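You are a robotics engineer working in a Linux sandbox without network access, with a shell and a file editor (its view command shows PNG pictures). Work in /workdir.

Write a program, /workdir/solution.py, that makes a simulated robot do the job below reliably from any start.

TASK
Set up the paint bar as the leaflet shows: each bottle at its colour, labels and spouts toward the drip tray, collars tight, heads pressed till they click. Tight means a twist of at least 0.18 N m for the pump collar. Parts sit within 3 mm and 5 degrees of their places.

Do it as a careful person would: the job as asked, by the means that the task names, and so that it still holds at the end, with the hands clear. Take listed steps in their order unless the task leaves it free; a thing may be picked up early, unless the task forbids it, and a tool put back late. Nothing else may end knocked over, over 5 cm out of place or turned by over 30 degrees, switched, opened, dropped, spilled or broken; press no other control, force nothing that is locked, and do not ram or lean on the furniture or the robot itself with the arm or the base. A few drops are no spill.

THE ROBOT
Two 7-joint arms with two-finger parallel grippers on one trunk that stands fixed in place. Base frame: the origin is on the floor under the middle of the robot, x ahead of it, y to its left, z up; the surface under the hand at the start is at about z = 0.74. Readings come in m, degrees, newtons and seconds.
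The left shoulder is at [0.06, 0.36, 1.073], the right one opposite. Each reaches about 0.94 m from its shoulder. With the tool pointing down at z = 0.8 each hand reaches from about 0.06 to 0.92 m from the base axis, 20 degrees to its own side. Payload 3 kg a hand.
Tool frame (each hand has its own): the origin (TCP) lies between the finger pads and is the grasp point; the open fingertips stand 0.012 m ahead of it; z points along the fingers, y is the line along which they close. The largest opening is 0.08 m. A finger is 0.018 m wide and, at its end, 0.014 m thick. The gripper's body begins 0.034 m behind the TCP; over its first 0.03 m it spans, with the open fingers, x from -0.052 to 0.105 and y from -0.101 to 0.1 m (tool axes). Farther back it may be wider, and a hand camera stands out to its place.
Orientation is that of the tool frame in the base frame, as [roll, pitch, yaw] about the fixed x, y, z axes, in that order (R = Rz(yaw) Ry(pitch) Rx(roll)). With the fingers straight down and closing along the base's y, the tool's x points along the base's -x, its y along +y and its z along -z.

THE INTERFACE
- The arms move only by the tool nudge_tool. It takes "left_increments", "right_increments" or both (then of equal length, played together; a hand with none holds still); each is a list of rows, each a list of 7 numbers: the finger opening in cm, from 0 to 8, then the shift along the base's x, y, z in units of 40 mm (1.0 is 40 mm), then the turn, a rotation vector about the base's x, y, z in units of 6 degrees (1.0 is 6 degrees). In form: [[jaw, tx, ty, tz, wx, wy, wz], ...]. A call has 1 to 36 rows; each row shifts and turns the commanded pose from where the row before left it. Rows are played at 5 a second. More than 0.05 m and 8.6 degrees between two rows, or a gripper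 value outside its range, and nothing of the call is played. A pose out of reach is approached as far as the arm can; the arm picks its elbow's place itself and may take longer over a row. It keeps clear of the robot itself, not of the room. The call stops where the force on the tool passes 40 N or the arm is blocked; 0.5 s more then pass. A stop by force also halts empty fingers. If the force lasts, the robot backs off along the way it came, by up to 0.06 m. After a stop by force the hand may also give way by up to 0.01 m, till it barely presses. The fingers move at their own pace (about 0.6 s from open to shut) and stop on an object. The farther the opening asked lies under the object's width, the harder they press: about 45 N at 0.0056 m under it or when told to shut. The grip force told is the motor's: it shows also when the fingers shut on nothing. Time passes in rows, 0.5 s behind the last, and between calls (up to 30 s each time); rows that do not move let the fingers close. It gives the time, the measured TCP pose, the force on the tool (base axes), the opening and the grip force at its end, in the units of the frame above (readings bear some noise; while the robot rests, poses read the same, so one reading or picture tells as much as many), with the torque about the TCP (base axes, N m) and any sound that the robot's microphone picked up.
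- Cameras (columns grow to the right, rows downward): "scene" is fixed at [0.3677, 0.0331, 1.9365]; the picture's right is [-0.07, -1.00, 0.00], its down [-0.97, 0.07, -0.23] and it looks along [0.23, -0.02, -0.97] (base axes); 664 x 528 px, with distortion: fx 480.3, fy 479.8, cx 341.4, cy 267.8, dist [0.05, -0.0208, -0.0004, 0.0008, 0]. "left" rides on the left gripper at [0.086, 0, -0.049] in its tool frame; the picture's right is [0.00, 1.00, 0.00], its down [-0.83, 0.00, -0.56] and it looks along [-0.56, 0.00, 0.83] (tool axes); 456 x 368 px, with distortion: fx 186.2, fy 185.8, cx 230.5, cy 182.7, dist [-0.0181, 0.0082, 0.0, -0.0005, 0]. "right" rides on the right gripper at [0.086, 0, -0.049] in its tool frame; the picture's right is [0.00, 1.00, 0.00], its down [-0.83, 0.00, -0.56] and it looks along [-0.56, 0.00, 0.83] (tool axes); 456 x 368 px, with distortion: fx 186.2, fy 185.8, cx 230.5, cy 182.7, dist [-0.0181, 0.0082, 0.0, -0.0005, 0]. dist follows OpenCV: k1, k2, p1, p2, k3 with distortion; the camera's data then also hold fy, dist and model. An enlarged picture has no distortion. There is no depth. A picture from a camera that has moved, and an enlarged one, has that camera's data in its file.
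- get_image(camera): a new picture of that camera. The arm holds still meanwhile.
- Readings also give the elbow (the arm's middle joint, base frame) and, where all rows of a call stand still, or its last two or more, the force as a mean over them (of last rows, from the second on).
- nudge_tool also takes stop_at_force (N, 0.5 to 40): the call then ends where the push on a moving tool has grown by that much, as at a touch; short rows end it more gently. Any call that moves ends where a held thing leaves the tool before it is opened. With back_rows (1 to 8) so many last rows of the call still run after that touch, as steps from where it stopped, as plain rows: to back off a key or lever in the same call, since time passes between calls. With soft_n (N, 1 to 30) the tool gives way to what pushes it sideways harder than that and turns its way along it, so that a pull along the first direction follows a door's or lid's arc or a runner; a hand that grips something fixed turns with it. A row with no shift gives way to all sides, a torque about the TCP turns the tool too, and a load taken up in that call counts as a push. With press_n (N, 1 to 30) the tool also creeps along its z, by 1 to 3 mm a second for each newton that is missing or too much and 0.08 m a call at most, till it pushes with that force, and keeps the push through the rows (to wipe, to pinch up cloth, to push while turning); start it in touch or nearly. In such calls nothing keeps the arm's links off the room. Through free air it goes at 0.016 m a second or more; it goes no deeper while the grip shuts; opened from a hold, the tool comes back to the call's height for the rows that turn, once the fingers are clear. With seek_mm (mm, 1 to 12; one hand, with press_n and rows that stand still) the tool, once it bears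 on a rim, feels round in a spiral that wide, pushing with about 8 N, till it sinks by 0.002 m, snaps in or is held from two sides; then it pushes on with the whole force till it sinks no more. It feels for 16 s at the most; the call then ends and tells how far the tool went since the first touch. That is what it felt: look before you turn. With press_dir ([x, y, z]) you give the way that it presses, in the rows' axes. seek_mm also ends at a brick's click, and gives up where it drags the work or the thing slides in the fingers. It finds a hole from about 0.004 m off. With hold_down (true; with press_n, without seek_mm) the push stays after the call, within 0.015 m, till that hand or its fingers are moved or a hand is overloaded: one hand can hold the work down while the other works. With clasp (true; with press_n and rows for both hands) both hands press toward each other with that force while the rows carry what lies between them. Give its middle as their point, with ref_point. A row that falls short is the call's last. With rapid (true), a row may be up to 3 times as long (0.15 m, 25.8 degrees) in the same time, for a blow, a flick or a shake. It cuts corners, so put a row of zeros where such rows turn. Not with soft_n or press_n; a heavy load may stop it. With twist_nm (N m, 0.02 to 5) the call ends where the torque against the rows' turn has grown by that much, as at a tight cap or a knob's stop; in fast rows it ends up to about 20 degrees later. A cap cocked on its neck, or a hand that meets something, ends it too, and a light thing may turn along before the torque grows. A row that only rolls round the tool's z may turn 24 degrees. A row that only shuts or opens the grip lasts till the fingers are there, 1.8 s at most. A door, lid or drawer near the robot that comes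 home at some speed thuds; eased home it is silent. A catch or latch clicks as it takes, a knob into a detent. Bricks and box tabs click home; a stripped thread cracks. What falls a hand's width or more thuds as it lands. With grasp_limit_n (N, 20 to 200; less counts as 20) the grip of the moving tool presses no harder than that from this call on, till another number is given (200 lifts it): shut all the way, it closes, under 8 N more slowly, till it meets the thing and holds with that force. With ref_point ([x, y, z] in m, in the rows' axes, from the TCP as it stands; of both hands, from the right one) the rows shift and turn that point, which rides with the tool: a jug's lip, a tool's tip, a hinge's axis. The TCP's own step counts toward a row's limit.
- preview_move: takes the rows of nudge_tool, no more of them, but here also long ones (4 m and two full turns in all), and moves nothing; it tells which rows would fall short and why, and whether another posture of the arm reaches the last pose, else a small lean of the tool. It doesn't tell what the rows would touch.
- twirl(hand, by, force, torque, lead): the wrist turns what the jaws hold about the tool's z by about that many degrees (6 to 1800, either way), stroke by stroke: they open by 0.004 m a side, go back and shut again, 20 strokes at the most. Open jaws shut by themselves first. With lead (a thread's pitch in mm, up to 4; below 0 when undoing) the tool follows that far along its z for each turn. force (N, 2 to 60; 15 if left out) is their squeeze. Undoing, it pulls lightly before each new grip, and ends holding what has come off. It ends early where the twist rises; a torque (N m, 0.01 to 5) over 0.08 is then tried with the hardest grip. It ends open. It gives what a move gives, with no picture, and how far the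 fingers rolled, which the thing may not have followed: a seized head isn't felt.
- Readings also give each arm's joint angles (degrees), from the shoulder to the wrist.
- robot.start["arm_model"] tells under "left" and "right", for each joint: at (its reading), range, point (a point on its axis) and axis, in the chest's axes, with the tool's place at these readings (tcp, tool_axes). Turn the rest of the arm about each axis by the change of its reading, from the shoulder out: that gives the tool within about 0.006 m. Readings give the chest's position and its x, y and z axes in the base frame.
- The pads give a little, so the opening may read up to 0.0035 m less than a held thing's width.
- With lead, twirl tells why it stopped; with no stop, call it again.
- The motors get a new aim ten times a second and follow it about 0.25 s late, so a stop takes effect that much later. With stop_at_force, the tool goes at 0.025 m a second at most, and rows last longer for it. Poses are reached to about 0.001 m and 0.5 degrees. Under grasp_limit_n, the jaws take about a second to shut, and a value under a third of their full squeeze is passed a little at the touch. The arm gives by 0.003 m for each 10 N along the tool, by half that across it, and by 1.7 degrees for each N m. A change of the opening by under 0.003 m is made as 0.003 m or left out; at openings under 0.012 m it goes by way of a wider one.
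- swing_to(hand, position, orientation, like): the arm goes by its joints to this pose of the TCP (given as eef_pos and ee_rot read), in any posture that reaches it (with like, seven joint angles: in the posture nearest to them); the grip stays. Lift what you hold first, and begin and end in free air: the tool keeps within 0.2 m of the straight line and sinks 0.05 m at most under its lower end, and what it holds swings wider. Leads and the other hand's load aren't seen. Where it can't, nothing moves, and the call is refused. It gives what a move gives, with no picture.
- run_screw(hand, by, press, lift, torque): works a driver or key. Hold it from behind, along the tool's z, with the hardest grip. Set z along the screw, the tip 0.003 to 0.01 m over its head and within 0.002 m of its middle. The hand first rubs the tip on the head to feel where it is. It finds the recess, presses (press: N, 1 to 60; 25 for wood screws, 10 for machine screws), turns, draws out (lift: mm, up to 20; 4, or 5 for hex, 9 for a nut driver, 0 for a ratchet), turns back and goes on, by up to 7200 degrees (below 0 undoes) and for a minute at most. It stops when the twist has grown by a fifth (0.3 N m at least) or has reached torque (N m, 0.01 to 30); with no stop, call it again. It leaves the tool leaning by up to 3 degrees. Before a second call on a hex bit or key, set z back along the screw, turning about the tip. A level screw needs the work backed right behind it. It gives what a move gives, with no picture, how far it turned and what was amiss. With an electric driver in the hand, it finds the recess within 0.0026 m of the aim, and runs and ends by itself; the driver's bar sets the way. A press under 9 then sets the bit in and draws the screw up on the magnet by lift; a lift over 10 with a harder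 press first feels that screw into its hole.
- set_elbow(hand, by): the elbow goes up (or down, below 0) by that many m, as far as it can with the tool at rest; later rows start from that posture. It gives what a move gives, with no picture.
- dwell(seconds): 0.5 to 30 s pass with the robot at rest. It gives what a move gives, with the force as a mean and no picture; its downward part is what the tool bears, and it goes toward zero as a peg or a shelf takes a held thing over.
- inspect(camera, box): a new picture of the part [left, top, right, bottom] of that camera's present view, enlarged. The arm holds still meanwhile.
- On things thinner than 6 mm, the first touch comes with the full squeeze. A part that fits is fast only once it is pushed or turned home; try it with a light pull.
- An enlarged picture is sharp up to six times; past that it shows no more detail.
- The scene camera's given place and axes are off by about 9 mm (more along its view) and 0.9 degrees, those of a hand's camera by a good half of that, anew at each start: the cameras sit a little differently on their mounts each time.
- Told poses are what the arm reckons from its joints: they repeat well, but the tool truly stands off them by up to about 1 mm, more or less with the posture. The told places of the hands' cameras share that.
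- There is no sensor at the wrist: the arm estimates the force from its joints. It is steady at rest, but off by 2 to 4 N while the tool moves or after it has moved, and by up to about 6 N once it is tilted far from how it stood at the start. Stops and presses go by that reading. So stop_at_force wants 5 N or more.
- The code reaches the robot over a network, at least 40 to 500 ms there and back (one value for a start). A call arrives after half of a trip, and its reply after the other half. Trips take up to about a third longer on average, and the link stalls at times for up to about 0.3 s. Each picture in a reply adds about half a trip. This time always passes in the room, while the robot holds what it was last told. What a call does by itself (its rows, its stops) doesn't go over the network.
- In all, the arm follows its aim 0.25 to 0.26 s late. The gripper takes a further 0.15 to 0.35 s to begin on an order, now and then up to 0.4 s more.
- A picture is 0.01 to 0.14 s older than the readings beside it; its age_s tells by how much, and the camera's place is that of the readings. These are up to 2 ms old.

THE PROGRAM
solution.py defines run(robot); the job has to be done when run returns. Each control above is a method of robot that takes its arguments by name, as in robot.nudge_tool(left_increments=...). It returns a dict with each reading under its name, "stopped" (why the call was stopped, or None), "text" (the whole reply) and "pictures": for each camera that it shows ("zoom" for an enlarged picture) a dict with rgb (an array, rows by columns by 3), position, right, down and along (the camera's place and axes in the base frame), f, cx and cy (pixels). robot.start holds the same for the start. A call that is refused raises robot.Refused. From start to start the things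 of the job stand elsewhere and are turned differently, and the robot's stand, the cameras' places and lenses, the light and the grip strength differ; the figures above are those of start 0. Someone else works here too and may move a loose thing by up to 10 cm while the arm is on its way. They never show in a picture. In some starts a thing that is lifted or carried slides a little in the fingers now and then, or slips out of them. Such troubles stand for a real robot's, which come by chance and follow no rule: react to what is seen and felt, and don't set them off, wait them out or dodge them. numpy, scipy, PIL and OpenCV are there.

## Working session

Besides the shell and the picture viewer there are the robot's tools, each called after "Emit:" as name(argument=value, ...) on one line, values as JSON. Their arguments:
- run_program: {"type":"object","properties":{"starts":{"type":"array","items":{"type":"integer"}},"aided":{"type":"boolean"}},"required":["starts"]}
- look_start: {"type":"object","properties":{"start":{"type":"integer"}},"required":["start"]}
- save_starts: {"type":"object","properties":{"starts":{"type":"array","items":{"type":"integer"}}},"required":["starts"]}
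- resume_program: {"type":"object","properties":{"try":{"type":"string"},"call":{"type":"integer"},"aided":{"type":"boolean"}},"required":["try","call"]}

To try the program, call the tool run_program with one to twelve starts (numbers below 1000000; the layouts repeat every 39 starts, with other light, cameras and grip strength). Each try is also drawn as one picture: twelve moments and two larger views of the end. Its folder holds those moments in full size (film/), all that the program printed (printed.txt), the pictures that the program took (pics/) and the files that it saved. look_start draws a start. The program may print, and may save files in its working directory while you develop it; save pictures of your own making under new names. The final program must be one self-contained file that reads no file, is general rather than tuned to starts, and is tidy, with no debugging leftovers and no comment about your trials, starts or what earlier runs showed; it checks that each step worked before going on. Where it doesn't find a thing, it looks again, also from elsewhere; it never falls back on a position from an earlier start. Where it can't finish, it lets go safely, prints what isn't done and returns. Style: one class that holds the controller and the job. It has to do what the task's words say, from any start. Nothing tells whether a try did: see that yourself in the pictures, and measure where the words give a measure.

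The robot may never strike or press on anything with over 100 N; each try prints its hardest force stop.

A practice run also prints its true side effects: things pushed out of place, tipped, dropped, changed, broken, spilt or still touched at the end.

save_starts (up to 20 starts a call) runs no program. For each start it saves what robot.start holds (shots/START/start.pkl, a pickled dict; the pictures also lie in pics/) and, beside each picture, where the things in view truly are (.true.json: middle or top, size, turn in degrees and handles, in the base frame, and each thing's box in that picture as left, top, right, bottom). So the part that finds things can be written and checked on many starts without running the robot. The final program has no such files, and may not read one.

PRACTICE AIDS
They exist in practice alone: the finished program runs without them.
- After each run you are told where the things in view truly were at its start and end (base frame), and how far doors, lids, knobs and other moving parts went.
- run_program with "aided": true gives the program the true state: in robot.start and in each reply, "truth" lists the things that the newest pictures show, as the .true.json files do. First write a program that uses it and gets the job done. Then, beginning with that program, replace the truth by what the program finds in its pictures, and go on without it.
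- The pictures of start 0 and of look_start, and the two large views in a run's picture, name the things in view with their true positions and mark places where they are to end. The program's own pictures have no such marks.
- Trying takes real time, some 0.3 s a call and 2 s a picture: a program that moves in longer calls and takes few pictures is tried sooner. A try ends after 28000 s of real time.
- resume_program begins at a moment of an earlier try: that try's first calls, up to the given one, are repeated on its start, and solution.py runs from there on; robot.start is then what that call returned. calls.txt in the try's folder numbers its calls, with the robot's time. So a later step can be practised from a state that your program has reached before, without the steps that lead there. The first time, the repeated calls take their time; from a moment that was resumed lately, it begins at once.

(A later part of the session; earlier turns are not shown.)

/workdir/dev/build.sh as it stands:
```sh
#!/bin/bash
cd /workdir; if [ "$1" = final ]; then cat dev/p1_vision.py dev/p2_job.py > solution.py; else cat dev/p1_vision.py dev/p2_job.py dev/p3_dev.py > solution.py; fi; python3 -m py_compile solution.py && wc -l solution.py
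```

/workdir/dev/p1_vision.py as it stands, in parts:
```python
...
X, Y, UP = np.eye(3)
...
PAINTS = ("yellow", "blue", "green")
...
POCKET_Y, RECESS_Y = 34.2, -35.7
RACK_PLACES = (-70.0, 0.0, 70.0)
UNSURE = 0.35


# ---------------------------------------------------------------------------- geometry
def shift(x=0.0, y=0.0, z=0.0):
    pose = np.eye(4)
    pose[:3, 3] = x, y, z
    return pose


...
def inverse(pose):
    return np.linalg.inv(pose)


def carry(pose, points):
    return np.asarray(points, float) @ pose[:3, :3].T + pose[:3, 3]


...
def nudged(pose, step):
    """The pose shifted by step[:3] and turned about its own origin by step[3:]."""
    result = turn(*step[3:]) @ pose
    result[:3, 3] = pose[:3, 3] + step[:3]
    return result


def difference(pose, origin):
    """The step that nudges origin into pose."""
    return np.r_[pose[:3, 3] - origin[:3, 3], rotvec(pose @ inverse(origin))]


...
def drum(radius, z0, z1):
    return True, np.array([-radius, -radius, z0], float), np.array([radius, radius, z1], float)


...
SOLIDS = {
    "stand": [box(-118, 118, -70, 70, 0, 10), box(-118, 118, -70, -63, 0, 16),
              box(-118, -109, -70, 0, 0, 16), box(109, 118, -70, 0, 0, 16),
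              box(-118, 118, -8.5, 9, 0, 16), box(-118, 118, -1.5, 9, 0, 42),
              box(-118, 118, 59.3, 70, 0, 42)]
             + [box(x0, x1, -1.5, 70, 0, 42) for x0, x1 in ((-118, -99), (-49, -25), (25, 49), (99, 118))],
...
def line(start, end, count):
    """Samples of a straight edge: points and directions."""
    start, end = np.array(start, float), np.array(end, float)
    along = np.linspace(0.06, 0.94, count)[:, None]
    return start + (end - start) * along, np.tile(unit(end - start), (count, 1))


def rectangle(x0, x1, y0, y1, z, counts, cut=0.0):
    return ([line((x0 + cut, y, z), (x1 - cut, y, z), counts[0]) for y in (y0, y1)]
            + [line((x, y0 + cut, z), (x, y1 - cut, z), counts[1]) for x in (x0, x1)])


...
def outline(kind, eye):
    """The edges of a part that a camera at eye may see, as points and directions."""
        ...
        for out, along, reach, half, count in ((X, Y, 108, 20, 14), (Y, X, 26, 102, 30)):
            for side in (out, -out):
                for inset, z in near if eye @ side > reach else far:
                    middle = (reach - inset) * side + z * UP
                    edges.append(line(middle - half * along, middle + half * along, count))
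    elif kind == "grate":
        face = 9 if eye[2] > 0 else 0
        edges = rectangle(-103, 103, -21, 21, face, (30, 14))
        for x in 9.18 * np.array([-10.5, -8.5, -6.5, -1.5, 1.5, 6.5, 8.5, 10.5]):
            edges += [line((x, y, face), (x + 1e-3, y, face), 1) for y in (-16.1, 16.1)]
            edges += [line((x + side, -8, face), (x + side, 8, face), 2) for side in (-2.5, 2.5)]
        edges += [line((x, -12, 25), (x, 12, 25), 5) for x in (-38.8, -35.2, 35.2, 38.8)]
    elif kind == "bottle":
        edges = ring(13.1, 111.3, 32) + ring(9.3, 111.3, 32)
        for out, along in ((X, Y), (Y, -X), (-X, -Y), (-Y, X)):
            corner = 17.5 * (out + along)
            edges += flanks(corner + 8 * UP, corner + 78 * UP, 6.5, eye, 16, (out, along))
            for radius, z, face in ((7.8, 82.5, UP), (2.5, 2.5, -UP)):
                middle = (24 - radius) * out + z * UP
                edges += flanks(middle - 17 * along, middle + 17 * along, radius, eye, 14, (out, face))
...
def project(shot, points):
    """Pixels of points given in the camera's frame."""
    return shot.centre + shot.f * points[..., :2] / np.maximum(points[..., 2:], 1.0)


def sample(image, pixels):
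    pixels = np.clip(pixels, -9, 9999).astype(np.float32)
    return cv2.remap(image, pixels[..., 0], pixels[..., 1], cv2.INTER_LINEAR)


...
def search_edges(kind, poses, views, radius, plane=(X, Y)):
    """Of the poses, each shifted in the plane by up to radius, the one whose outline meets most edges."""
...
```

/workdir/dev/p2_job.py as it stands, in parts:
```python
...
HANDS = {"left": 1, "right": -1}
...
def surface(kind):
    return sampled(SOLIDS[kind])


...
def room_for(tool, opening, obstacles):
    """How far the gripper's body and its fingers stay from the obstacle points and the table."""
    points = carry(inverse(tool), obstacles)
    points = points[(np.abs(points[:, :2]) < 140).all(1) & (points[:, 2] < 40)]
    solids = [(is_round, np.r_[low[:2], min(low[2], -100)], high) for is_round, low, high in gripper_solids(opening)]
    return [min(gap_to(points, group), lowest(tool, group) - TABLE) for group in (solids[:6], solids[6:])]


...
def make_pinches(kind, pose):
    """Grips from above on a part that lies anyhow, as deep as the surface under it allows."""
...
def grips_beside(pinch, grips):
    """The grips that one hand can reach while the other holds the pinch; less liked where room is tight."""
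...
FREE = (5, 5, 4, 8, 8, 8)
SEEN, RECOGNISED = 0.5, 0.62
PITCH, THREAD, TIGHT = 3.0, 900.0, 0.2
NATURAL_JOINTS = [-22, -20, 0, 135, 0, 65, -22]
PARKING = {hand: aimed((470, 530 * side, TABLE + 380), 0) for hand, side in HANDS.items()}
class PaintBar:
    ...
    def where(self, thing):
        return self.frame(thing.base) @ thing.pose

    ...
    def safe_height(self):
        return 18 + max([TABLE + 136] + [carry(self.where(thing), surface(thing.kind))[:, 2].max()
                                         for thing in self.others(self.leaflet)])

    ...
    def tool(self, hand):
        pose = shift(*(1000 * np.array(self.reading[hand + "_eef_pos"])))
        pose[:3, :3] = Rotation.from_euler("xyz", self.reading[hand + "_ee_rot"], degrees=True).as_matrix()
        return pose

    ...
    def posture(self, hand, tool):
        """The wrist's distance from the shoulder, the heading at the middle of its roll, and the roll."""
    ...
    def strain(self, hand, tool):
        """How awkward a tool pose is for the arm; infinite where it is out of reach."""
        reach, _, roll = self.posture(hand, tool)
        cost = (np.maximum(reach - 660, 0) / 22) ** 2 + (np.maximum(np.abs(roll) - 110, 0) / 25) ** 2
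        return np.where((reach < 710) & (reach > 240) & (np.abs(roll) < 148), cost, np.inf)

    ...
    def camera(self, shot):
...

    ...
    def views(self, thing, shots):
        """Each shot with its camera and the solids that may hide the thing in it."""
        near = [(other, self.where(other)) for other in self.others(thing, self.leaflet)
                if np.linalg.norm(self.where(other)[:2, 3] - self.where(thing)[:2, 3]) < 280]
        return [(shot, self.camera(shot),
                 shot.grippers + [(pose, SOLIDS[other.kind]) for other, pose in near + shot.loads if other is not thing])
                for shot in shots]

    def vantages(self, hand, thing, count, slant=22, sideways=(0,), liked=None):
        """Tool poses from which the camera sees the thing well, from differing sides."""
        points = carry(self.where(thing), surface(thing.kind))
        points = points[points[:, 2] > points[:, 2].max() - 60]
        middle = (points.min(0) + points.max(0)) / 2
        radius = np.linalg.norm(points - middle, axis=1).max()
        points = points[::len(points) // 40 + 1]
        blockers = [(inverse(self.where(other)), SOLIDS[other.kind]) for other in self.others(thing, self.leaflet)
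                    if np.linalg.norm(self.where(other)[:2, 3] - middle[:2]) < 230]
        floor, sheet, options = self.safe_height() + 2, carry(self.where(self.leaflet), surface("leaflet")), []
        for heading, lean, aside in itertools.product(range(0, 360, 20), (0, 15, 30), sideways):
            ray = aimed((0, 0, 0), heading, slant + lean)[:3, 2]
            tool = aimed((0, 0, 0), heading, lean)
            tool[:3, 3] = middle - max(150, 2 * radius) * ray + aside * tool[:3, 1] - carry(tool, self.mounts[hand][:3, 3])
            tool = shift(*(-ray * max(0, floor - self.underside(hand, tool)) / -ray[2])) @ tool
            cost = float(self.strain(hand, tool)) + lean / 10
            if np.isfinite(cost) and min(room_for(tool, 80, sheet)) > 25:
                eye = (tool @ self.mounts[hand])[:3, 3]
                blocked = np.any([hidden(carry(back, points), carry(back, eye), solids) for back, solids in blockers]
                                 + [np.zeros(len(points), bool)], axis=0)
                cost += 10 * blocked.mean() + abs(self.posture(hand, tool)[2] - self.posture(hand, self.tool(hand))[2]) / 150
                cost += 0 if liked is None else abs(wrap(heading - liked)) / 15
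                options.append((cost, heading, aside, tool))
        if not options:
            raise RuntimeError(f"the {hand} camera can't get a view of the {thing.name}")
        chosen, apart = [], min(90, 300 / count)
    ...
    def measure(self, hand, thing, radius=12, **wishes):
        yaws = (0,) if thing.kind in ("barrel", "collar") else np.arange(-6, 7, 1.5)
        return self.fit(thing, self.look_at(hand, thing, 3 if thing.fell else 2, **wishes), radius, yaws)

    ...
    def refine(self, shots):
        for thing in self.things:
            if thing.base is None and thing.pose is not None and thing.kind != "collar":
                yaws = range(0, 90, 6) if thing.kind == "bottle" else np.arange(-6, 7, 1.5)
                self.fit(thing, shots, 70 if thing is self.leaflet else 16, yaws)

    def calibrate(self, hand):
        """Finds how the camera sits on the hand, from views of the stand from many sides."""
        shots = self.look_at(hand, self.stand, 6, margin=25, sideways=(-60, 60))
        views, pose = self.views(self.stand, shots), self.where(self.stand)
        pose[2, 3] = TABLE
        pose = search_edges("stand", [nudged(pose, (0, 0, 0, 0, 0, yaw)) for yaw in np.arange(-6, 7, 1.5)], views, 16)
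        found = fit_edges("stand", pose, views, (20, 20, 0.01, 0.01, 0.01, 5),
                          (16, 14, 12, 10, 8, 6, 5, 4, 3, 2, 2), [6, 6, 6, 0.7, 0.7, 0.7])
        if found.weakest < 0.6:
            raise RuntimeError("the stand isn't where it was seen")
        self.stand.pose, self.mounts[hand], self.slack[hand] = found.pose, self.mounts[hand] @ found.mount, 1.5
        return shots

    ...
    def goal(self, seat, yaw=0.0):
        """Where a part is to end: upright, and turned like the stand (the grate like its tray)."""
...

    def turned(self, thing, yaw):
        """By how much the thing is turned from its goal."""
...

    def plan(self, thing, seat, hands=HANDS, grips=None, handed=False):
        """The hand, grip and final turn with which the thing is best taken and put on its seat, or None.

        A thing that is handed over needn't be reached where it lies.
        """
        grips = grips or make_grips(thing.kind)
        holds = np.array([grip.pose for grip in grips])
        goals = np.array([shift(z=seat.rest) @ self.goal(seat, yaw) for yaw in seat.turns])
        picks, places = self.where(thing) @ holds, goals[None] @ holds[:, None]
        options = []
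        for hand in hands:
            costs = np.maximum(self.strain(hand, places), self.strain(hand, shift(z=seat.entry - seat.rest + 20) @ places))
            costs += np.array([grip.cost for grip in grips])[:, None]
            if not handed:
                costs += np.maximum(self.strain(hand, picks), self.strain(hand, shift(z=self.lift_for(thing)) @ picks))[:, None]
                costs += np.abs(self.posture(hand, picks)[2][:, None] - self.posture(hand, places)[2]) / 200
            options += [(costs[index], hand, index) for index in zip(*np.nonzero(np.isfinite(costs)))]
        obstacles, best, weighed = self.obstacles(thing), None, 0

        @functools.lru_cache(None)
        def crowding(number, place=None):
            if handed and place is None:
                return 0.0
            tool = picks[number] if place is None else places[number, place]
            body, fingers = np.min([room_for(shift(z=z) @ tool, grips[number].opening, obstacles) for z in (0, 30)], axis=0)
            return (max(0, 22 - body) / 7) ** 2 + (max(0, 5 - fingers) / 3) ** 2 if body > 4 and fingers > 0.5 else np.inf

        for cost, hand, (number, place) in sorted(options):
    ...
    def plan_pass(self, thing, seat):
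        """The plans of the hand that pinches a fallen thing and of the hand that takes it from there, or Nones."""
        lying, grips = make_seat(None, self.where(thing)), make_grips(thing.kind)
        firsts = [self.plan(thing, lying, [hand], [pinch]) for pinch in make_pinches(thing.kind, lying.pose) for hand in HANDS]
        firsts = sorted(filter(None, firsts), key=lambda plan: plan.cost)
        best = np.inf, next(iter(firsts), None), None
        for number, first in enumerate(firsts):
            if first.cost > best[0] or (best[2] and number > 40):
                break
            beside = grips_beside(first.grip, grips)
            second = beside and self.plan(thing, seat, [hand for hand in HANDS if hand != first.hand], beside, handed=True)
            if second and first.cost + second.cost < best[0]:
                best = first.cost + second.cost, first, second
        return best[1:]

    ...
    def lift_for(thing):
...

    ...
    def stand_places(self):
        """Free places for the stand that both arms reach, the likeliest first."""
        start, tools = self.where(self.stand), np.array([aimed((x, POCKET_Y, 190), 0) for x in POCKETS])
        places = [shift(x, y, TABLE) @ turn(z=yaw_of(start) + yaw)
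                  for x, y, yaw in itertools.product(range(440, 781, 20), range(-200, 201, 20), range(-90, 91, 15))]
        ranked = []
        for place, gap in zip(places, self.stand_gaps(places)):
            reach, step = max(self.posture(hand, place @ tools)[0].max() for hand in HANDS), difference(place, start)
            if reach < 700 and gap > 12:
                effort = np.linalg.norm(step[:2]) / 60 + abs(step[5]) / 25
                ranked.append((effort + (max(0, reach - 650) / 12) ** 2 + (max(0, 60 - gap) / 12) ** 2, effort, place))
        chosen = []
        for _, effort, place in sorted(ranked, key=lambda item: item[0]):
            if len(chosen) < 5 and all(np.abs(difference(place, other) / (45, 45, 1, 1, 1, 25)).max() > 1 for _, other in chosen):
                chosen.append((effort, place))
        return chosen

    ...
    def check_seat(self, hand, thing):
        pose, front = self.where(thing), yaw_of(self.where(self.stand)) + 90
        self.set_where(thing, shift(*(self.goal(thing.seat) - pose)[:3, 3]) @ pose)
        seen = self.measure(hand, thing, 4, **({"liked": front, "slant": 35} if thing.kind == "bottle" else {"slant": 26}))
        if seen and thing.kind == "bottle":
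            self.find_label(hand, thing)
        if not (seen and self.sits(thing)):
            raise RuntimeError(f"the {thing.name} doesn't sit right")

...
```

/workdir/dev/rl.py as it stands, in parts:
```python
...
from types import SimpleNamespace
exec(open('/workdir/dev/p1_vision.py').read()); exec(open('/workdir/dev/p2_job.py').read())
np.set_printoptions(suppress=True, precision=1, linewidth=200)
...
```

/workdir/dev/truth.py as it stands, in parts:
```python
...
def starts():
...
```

```bash
cd /workdir; awk 'length>120 {print FILENAME":"FNR": "length": "$0}' dev/p1_vision.py dev/p2_job.py; python3 -m pyflakes --version; python3 -m pycodestyle --version
```

```text
dev/p1_vision.py:122: 121:     "barrel": [drum(2.9, -85, 0), drum(8.5, -23, 0), drum(12.5, 0, 2), drum(7, 0, 20), drum(4, 0, 38), drum(2.8, 0, 40)],
dev/p2_job.py:20: 121:     "head": [((0, 0, 22), (90, 270), (0, 12, 24), 46, 27, 0), ((0, 0, 22), (65, 115, 245, 295), (0, 12, 24), 46, 27, 1)],
dev/p2_job.py:29: 122:     "grate": [((x, 0, 4.5), [Y], 42) for x in (-75, 75)] + [((x, y, 4.5), [UP], 9) for x in (-75, 75) for y in (-16, 16)],
dev/p2_job.py:398: 122:             reply = self.robot.inspect(camera=hand, box=np.rint(np.r_[middle - half, middle + half]).astype(int).tolist())
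dev/p2_job.py:414: 121:                  shot.grippers + [(pose, SOLIDS[other.kind]) for other, pose in near + shot.loads if other is not thing])
dev/p2_job.py:430: 123:             tool[:3, 3] = middle - max(150, 2 * radius) * ray + aside * tool[:3, 1] - carry(tool, self.mounts[hand][:3, 3])
dev/p2_job.py:437: 125:                 cost += 10 * blocked.mean() + abs(self.posture(hand, tool)[2] - self.posture(hand, self.tool(hand))[2]) / 150
dev/p2_job.py:444: 121:             chosen.append(min(options, key=lambda option: option[0] + 9 * (option[2] != sideways[number % len(sideways)])
dev/p2_job.py:492: 129:             level, high = self.goal(thing.seat, min(thing.seat.turns, key=lambda yaw: self.turned(thing, yaw))), thing.seat.entry
dev/p2_job.py:498: 127:             starts.append(search_edges(thing.kind, [nudged(pose, (0, 0, 0, 0, 0, yaw)) for yaw in yaws], views, radius, plane))
dev/p2_job.py:559: 122:         yaws = {"tray": range(0, 180, 4), "grate": range(0, 180, 4), "stand": range(0, 360, 6), "board": range(0, 360, 6),
dev/p2_job.py:575: 123:             if seat and seat.base and seat.base is not thing.base and np.linalg.norm((self.goal(seat) - last)[:2, 3]) < 30:
dev/p2_job.py:624: 129:                 points = carry(inverse(self.camera(shot)) @ self.where(self.stand), line((x - 18, 3, 42), (x + 18, 3, 42), 9)[0])
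dev/p2_job.py:696: 123:             costs = np.maximum(self.strain(hand, places), self.strain(hand, shift(z=seat.entry - seat.rest + 20) @ places))
dev/p2_job.py:699: 128:                 costs += np.maximum(self.strain(hand, picks), self.strain(hand, shift(z=self.lift_for(thing)) @ picks))[:, None]
dev/p2_job.py:709: 124:             body, fingers = np.min([room_for(shift(z=z) @ tool, grips[number].opening, obstacles) for z in (0, 30)], axis=0)
dev/p2_job.py:710: 122:             return (max(0, 22 - body) / 7) ** 2 + (max(0, 5 - fingers) / 3) ** 2 if body > 4 and fingers > 0.5 else np.inf
dev/p2_job.py:724: 127:         firsts = [self.plan(thing, lying, [hand], [pinch]) for pinch in make_pinches(thing.kind, lying.pose) for hand in HANDS]
dev/p2_job.py:731: 123:             second = beside and self.plan(thing, seat, [hand for hand in HANDS if hand != first.hand], beside, handed=True)
dev/p2_job.py:773: 130:             if len(chosen) < 5 and all(np.abs(difference(place, other) / (45, 45, 1, 1, 1, 25)).max() > 1 for _, other in chosen):
dev/p2_job.py:962: 124:         turns = [nudged(self.where(head), (0, 0, 0, 0, 0, step)) for step in np.linspace(0, angle, 2 + int(abs(angle) / 4))]
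dev/p2_job.py:1027: 123:         seen = self.measure(hand, thing, 4, **({"liked": front, "slant": 35} if thing.kind == "bottle" else {"slant": 26}))
python3.13: No module named pyflakes
python3.13: No module named pycodestyle
```

```bash
cd /workdir; cp dev/p1_vision.py dev/v2_p1.py; cp dev/p2_job.py dev/v2_p2.py; cat > /tmp/ed.py <<'E'
def edit(p, pairs):
    s=open(p).read()
    for a,b in pairs:
        assert s.count(a)==1,(s.count(a),a)
        s=s.replace(a,b)
    open(p,'w').write(s)
E
cp /tmp/ed.py dev/ed.py; python3 - <<'E'
exec(open('/workdir/dev/ed.py').read())
edit('/workdir/dev/p1_vision.py',[
('''    "barrel": [drum(2.9, -85, 0), drum(8.5, -23, 0), drum(12.5, 0, 2), drum(7, 0, 20), drum(4, 0, 38), drum(2.8, 0, 40)],''',
'''    "barrel": [drum(2.9, -85, 0), drum(8.5, -23, 0), drum(12.5, 0, 2), drum(7, 0, 20), drum(4, 0, 38),
               drum(2.8, 0, 40)],'''),
('''            edges += [line((x, y, face), (x + 1e-3, y, face), 1) for y in (-16.1, 16.1)]
            edges += [line((x + side, -8, face), (x + side, 8, face), 2) for side in (-2.5, 2.5)]
''','''            edges += rectangle(x - 2.5, x + 2.5, -16.1, 16.1, face, (1, 2), cut=2.4)
'''),
('''        for x in 9.18 * np.array([-10.5, -8.5, -6.5, -1.5, 1.5, 6.5, 8.5, 10.5]):''','''        for x in GRATE_SLOTS:'''),
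('''RACK_PLACES = (-70.0, 0.0, 70.0)
UNSURE = 0.35
''','''RACK_PLACES = (-70.0, 0.0, 70.0)
GRATE_SLOTS = 9.18 * np.array([-10.5, -8.5, -6.5, -1.5, 1.5, 6.5, 8.5, 10.5])
UNSURE = 0.35
'''),
])
edit('/workdir/dev/p2_job.py',[
('''    "head": [((0, 0, 22), (90, 270), (0, 12, 24), 46, 27, 0), ((0, 0, 22), (65, 115, 245, 295), (0, 12, 24), 46, 27, 1)],''',
'''    "head": [((0, 0, 22), (90, 270), (0, 12, 24), 46, 27, 0),
             ((0, 0, 22), (65, 115, 245, 295), (0, 12, 24), 46, 27, 1)],'''),
('''    "grate": [((x, 0, 4.5), [Y], 42) for x in (-75, 75)] + [((x, y, 4.5), [UP], 9) for x in (-75, 75) for y in (-16, 16)],''',
'''    "grate": [((x, 0, 4.5), [Y], 42) for x in (-75, 75)]
             + [((x, y, 4.5), [UP], 9) for x in (-75, 75) for y in (-16, 16)],'''),
('''            reply = self.robot.inspect(camera=hand, box=np.rint(np.r_[middle - half, middle + half]).astype(int).tolist())
''','''            window = np.rint(np.r_[middle - half, middle + half]).astype(int)
            reply = self.robot.inspect(camera=hand, box=window.tolist())
'''),
('''        return [(shot, self.camera(shot),
                 shot.grippers + [(pose, SOLIDS[other.kind]) for other, pose in near + shot.loads if other is not thing])
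                for shot in shots]
''','''        return [(shot, self.camera(shot), shot.grippers
                 + [(pose, SOLIDS[other.kind]) for other, pose in near + shot.loads if other is not thing])
                for shot in shots]
'''),
('''        floor, sheet, options = self.safe_height() + 2, carry(self.where(self.leaflet), surface("leaflet")), []
''','''        floor, sheet, options = self.safe_height() + 2, carry(self.where(self.leaflet), surface("leaflet")), []
        mount, roll = self.mounts[hand], self.posture(hand, self.tool(hand))[2]
'''),
('''aside * tool[:3, 1] - carry(tool, self.mounts[hand][:3, 3])''','''aside * tool[:3, 1] - carry(tool, mount[:3, 3])'''),
('''                eye = (tool @ self.mounts[hand])[:3, 3]''','''                eye = (tool @ mount)[:3, 3]'''),
('''abs(self.posture(hand, tool)[2] - self.posture(hand, self.tool(hand))[2]) / 150''','''abs(self.posture(hand, tool)[2] - roll) / 150'''),
('''            chosen.append(min(options, key=lambda option: option[0] + 9 * (option[2] != sideways[number % len(sideways)])
''','''            aside = sideways[number % len(sideways)]
            chosen.append(min(options, key=lambda option: option[0] + 9 * (option[2] != aside)
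'''),
('''            level, high = self.goal(thing.seat, min(thing.seat.turns, key=lambda yaw: self.turned(thing, yaw))), thing.seat.entry
            spread = (1.5, 1.5, 0.3, 0.1, 0.1, 0.7)
''','''            level = self.goal(thing.seat, min(thing.seat.turns, key=lambda yaw: self.turned(thing, yaw)))
            spread, high = (1.5, 1.5, 0.3, 0.1, 0.1, 0.7), thing.seat.entry
'''),
('''            starts.append(search_edges(thing.kind, [nudged(pose, (0, 0, 0, 0, 0, yaw)) for yaw in yaws], views, radius, plane))''',
'''            starts.append(search_edges(thing.kind, [spun(pose, yaw) for yaw in yaws], views, radius, plane))'''),
('''search_edges("stand", [nudged(pose, (0, 0, 0, 0, 0, yaw)) for yaw in np.arange(-6, 7, 1.5)], views, 16)''','''search_edges("stand", [spun(pose, yaw) for yaw in NEARBY_YAWS], views, 16)'''),
('''("barrel", "collar") else np.arange(-6, 7, 1.5)''','''("barrel", "collar") else NEARBY_YAWS'''),
('''if thing.kind == "bottle" else np.arange(-6, 7, 1.5)''','''if thing.kind == "bottle" else NEARBY_YAWS'''),
('''SEEN, RECOGNISED = 0.5, 0.62
''','''SEEN, RECOGNISED = 0.5, 0.62
NEARBY_YAWS = np.arange(-6, 7, 1.5)
'''),
('''        yaws = {"tray": range(0, 180, 4), "grate": range(0, 180, 4), "stand": range(0, 360, 6), "board": range(0, 360, 6),
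                "leaflet": range(0, 360, 6)}.get(thing.kind, (0,))''',
'''        yaws = {"tray": range(0, 180, 4), "grate": range(0, 180, 4), "stand": range(0, 360, 6),
                "board": range(0, 360, 6), "leaflet": range(0, 360, 6)}.get(thing.kind, (0,))'''),
('''            if seat and seat.base and seat.base is not thing.base and np.linalg.norm((self.goal(seat) - last)[:2, 3]) < 30:''',
'''            if (seat and seat.base and seat.base is not thing.base
                    and np.linalg.norm((self.goal(seat) - last)[:2, 3]) < 30):'''),
('''                points = carry(inverse(self.camera(shot)) @ self.where(self.stand), line((x - 18, 3, 42), (x + 18, 3, 42), 9)[0])
                evidence[:, column] += [sample(shares[paint], project(shot, points)[None]).mean() for paint in PAINTS]''',
'''                strip = line((x - 18, 3, 42), (x + 18, 3, 42), 9)[0]
                pixels = project(shot, carry(inverse(self.camera(shot)) @ self.where(self.stand), strip))
                evidence[:, column] += [sample(shares[paint], pixels[None]).mean() for paint in PAINTS]'''),
('''        options = []
        for hand in hands:
            costs = np.maximum(self.strain(hand, places), self.strain(hand, shift(z=seat.entry - seat.rest + 20) @ places))
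''','''        lifted, hovering = shift(z=self.lift_for(thing)) @ picks, shift(z=seat.entry - seat.rest + 20) @ places
        options = []
        for hand in hands:
            costs = np.maximum(self.strain(hand, places), self.strain(hand, hovering))
'''),
('''self.strain(hand, shift(z=self.lift_for(thing)) @ picks))[:, None]''','''self.strain(hand, lifted))[:, None]'''),
('''            tool = picks[number] if place is None else places[number, place]
            body, fingers = np.min([room_for(shift(z=z) @ tool, grips[number].opening, obstacles) for z in (0, 30)], axis=0)
            return (max(0, 22 - body) / 7) ** 2 + (max(0, 5 - fingers) / 3) ** 2 if body > 4 and fingers > 0.5 else np.inf
''','''            tool, opening = picks[number] if place is None else places[number, place], grips[number].opening
            body, fingers = np.min([room_for(shift(z=z) @ tool, opening, obstacles) for z in (0, 30)], axis=0)
            if body <= 4 or fingers <= 0.5:
                return np.inf
            return (max(0, 22 - body) / 7) ** 2 + (max(0, 5 - fingers) / 3) ** 2
'''),
('''        firsts = [self.plan(thing, lying, [hand], [pinch]) for pinch in make_pinches(thing.kind, lying.pose) for hand in HANDS]
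''','''        firsts = [self.plan(thing, lying, [hand], [pinch])
                  for pinch in make_pinches(thing.kind, lying.pose) for hand in HANDS]
'''),
('''            beside = grips_beside(first.grip, grips)
            second = beside and self.plan(thing, seat, [hand for hand in HANDS if hand != first.hand], beside, handed=True)
''','''            beside, takers = grips_beside(first.grip, grips), [hand for hand in HANDS if hand != first.hand]
            second = self.plan(thing, seat, takers, beside, handed=True) if beside else None
'''),
('''        chosen = []
        for _, effort, place in sorted(ranked, key=lambda item: item[0]):
            if len(chosen) < 5 and all(np.abs(difference(place, other) / (45, 45, 1, 1, 1, 25)).max() > 1 for _, other in chosen):
''','''        chosen, alike = [], (45, 45, 1, 1, 1, 25)
        for _, effort, place in sorted(ranked, key=lambda item: item[0]):
            if len(chosen) < 5 and all(np.any(np.abs(difference(place, other)) > alike) for _, other in chosen):
'''),
('''        turns = [nudged(self.where(head), (0, 0, 0, 0, 0, step)) for step in np.linspace''','''        turns = [spun(self.where(head), step) for step in np.linspace'''),
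('''        seen = self.measure(hand, thing, 4, **({"liked": front, "slant": 35} if thing.kind == "bottle" else {"slant": 26}))
''','''        wishes = {"liked": front, "slant": 35} if thing.kind == "bottle" else {"slant": 26}
        seen = self.measure(hand, thing, 4, **wishes)
'''),
])
edit('/workdir/dev/p1_vision.py',[('''def difference(pose, origin):''','''def spun(pose, yaw):
    return nudged(pose, (0, 0, 0, 0, 0, yaw))


def difference(pose, origin):''')])
E
awk 'length>120 {print FILENAME":"FNR": "length": "$0}' dev/p1_vision.py dev/p2_job.py; dev/build.sh; python3 - <<'E'
exec(open('/workdir/dev/rl.py').read())
p,d=outline('grate',np.array([0,0,200.])); print(p[88:94],d[88:94])
E
```

```text
1811 solution.py
[[-96.5 -16.1   9. ]
 [-96.5  16.1   9. ]
 [-98.9 -12.1   9. ]
 [-98.9  12.1   9. ]
 [-93.9 -12.1   9. ]
 [-93.9  12.1   9. ]] [[1. 0. 0.]
 [1. 0. 0.]
 [0. 1. 0.]
 [0. 1. 0.]
 [0. 1. 0.]
 [0. 1. 0.]]
```

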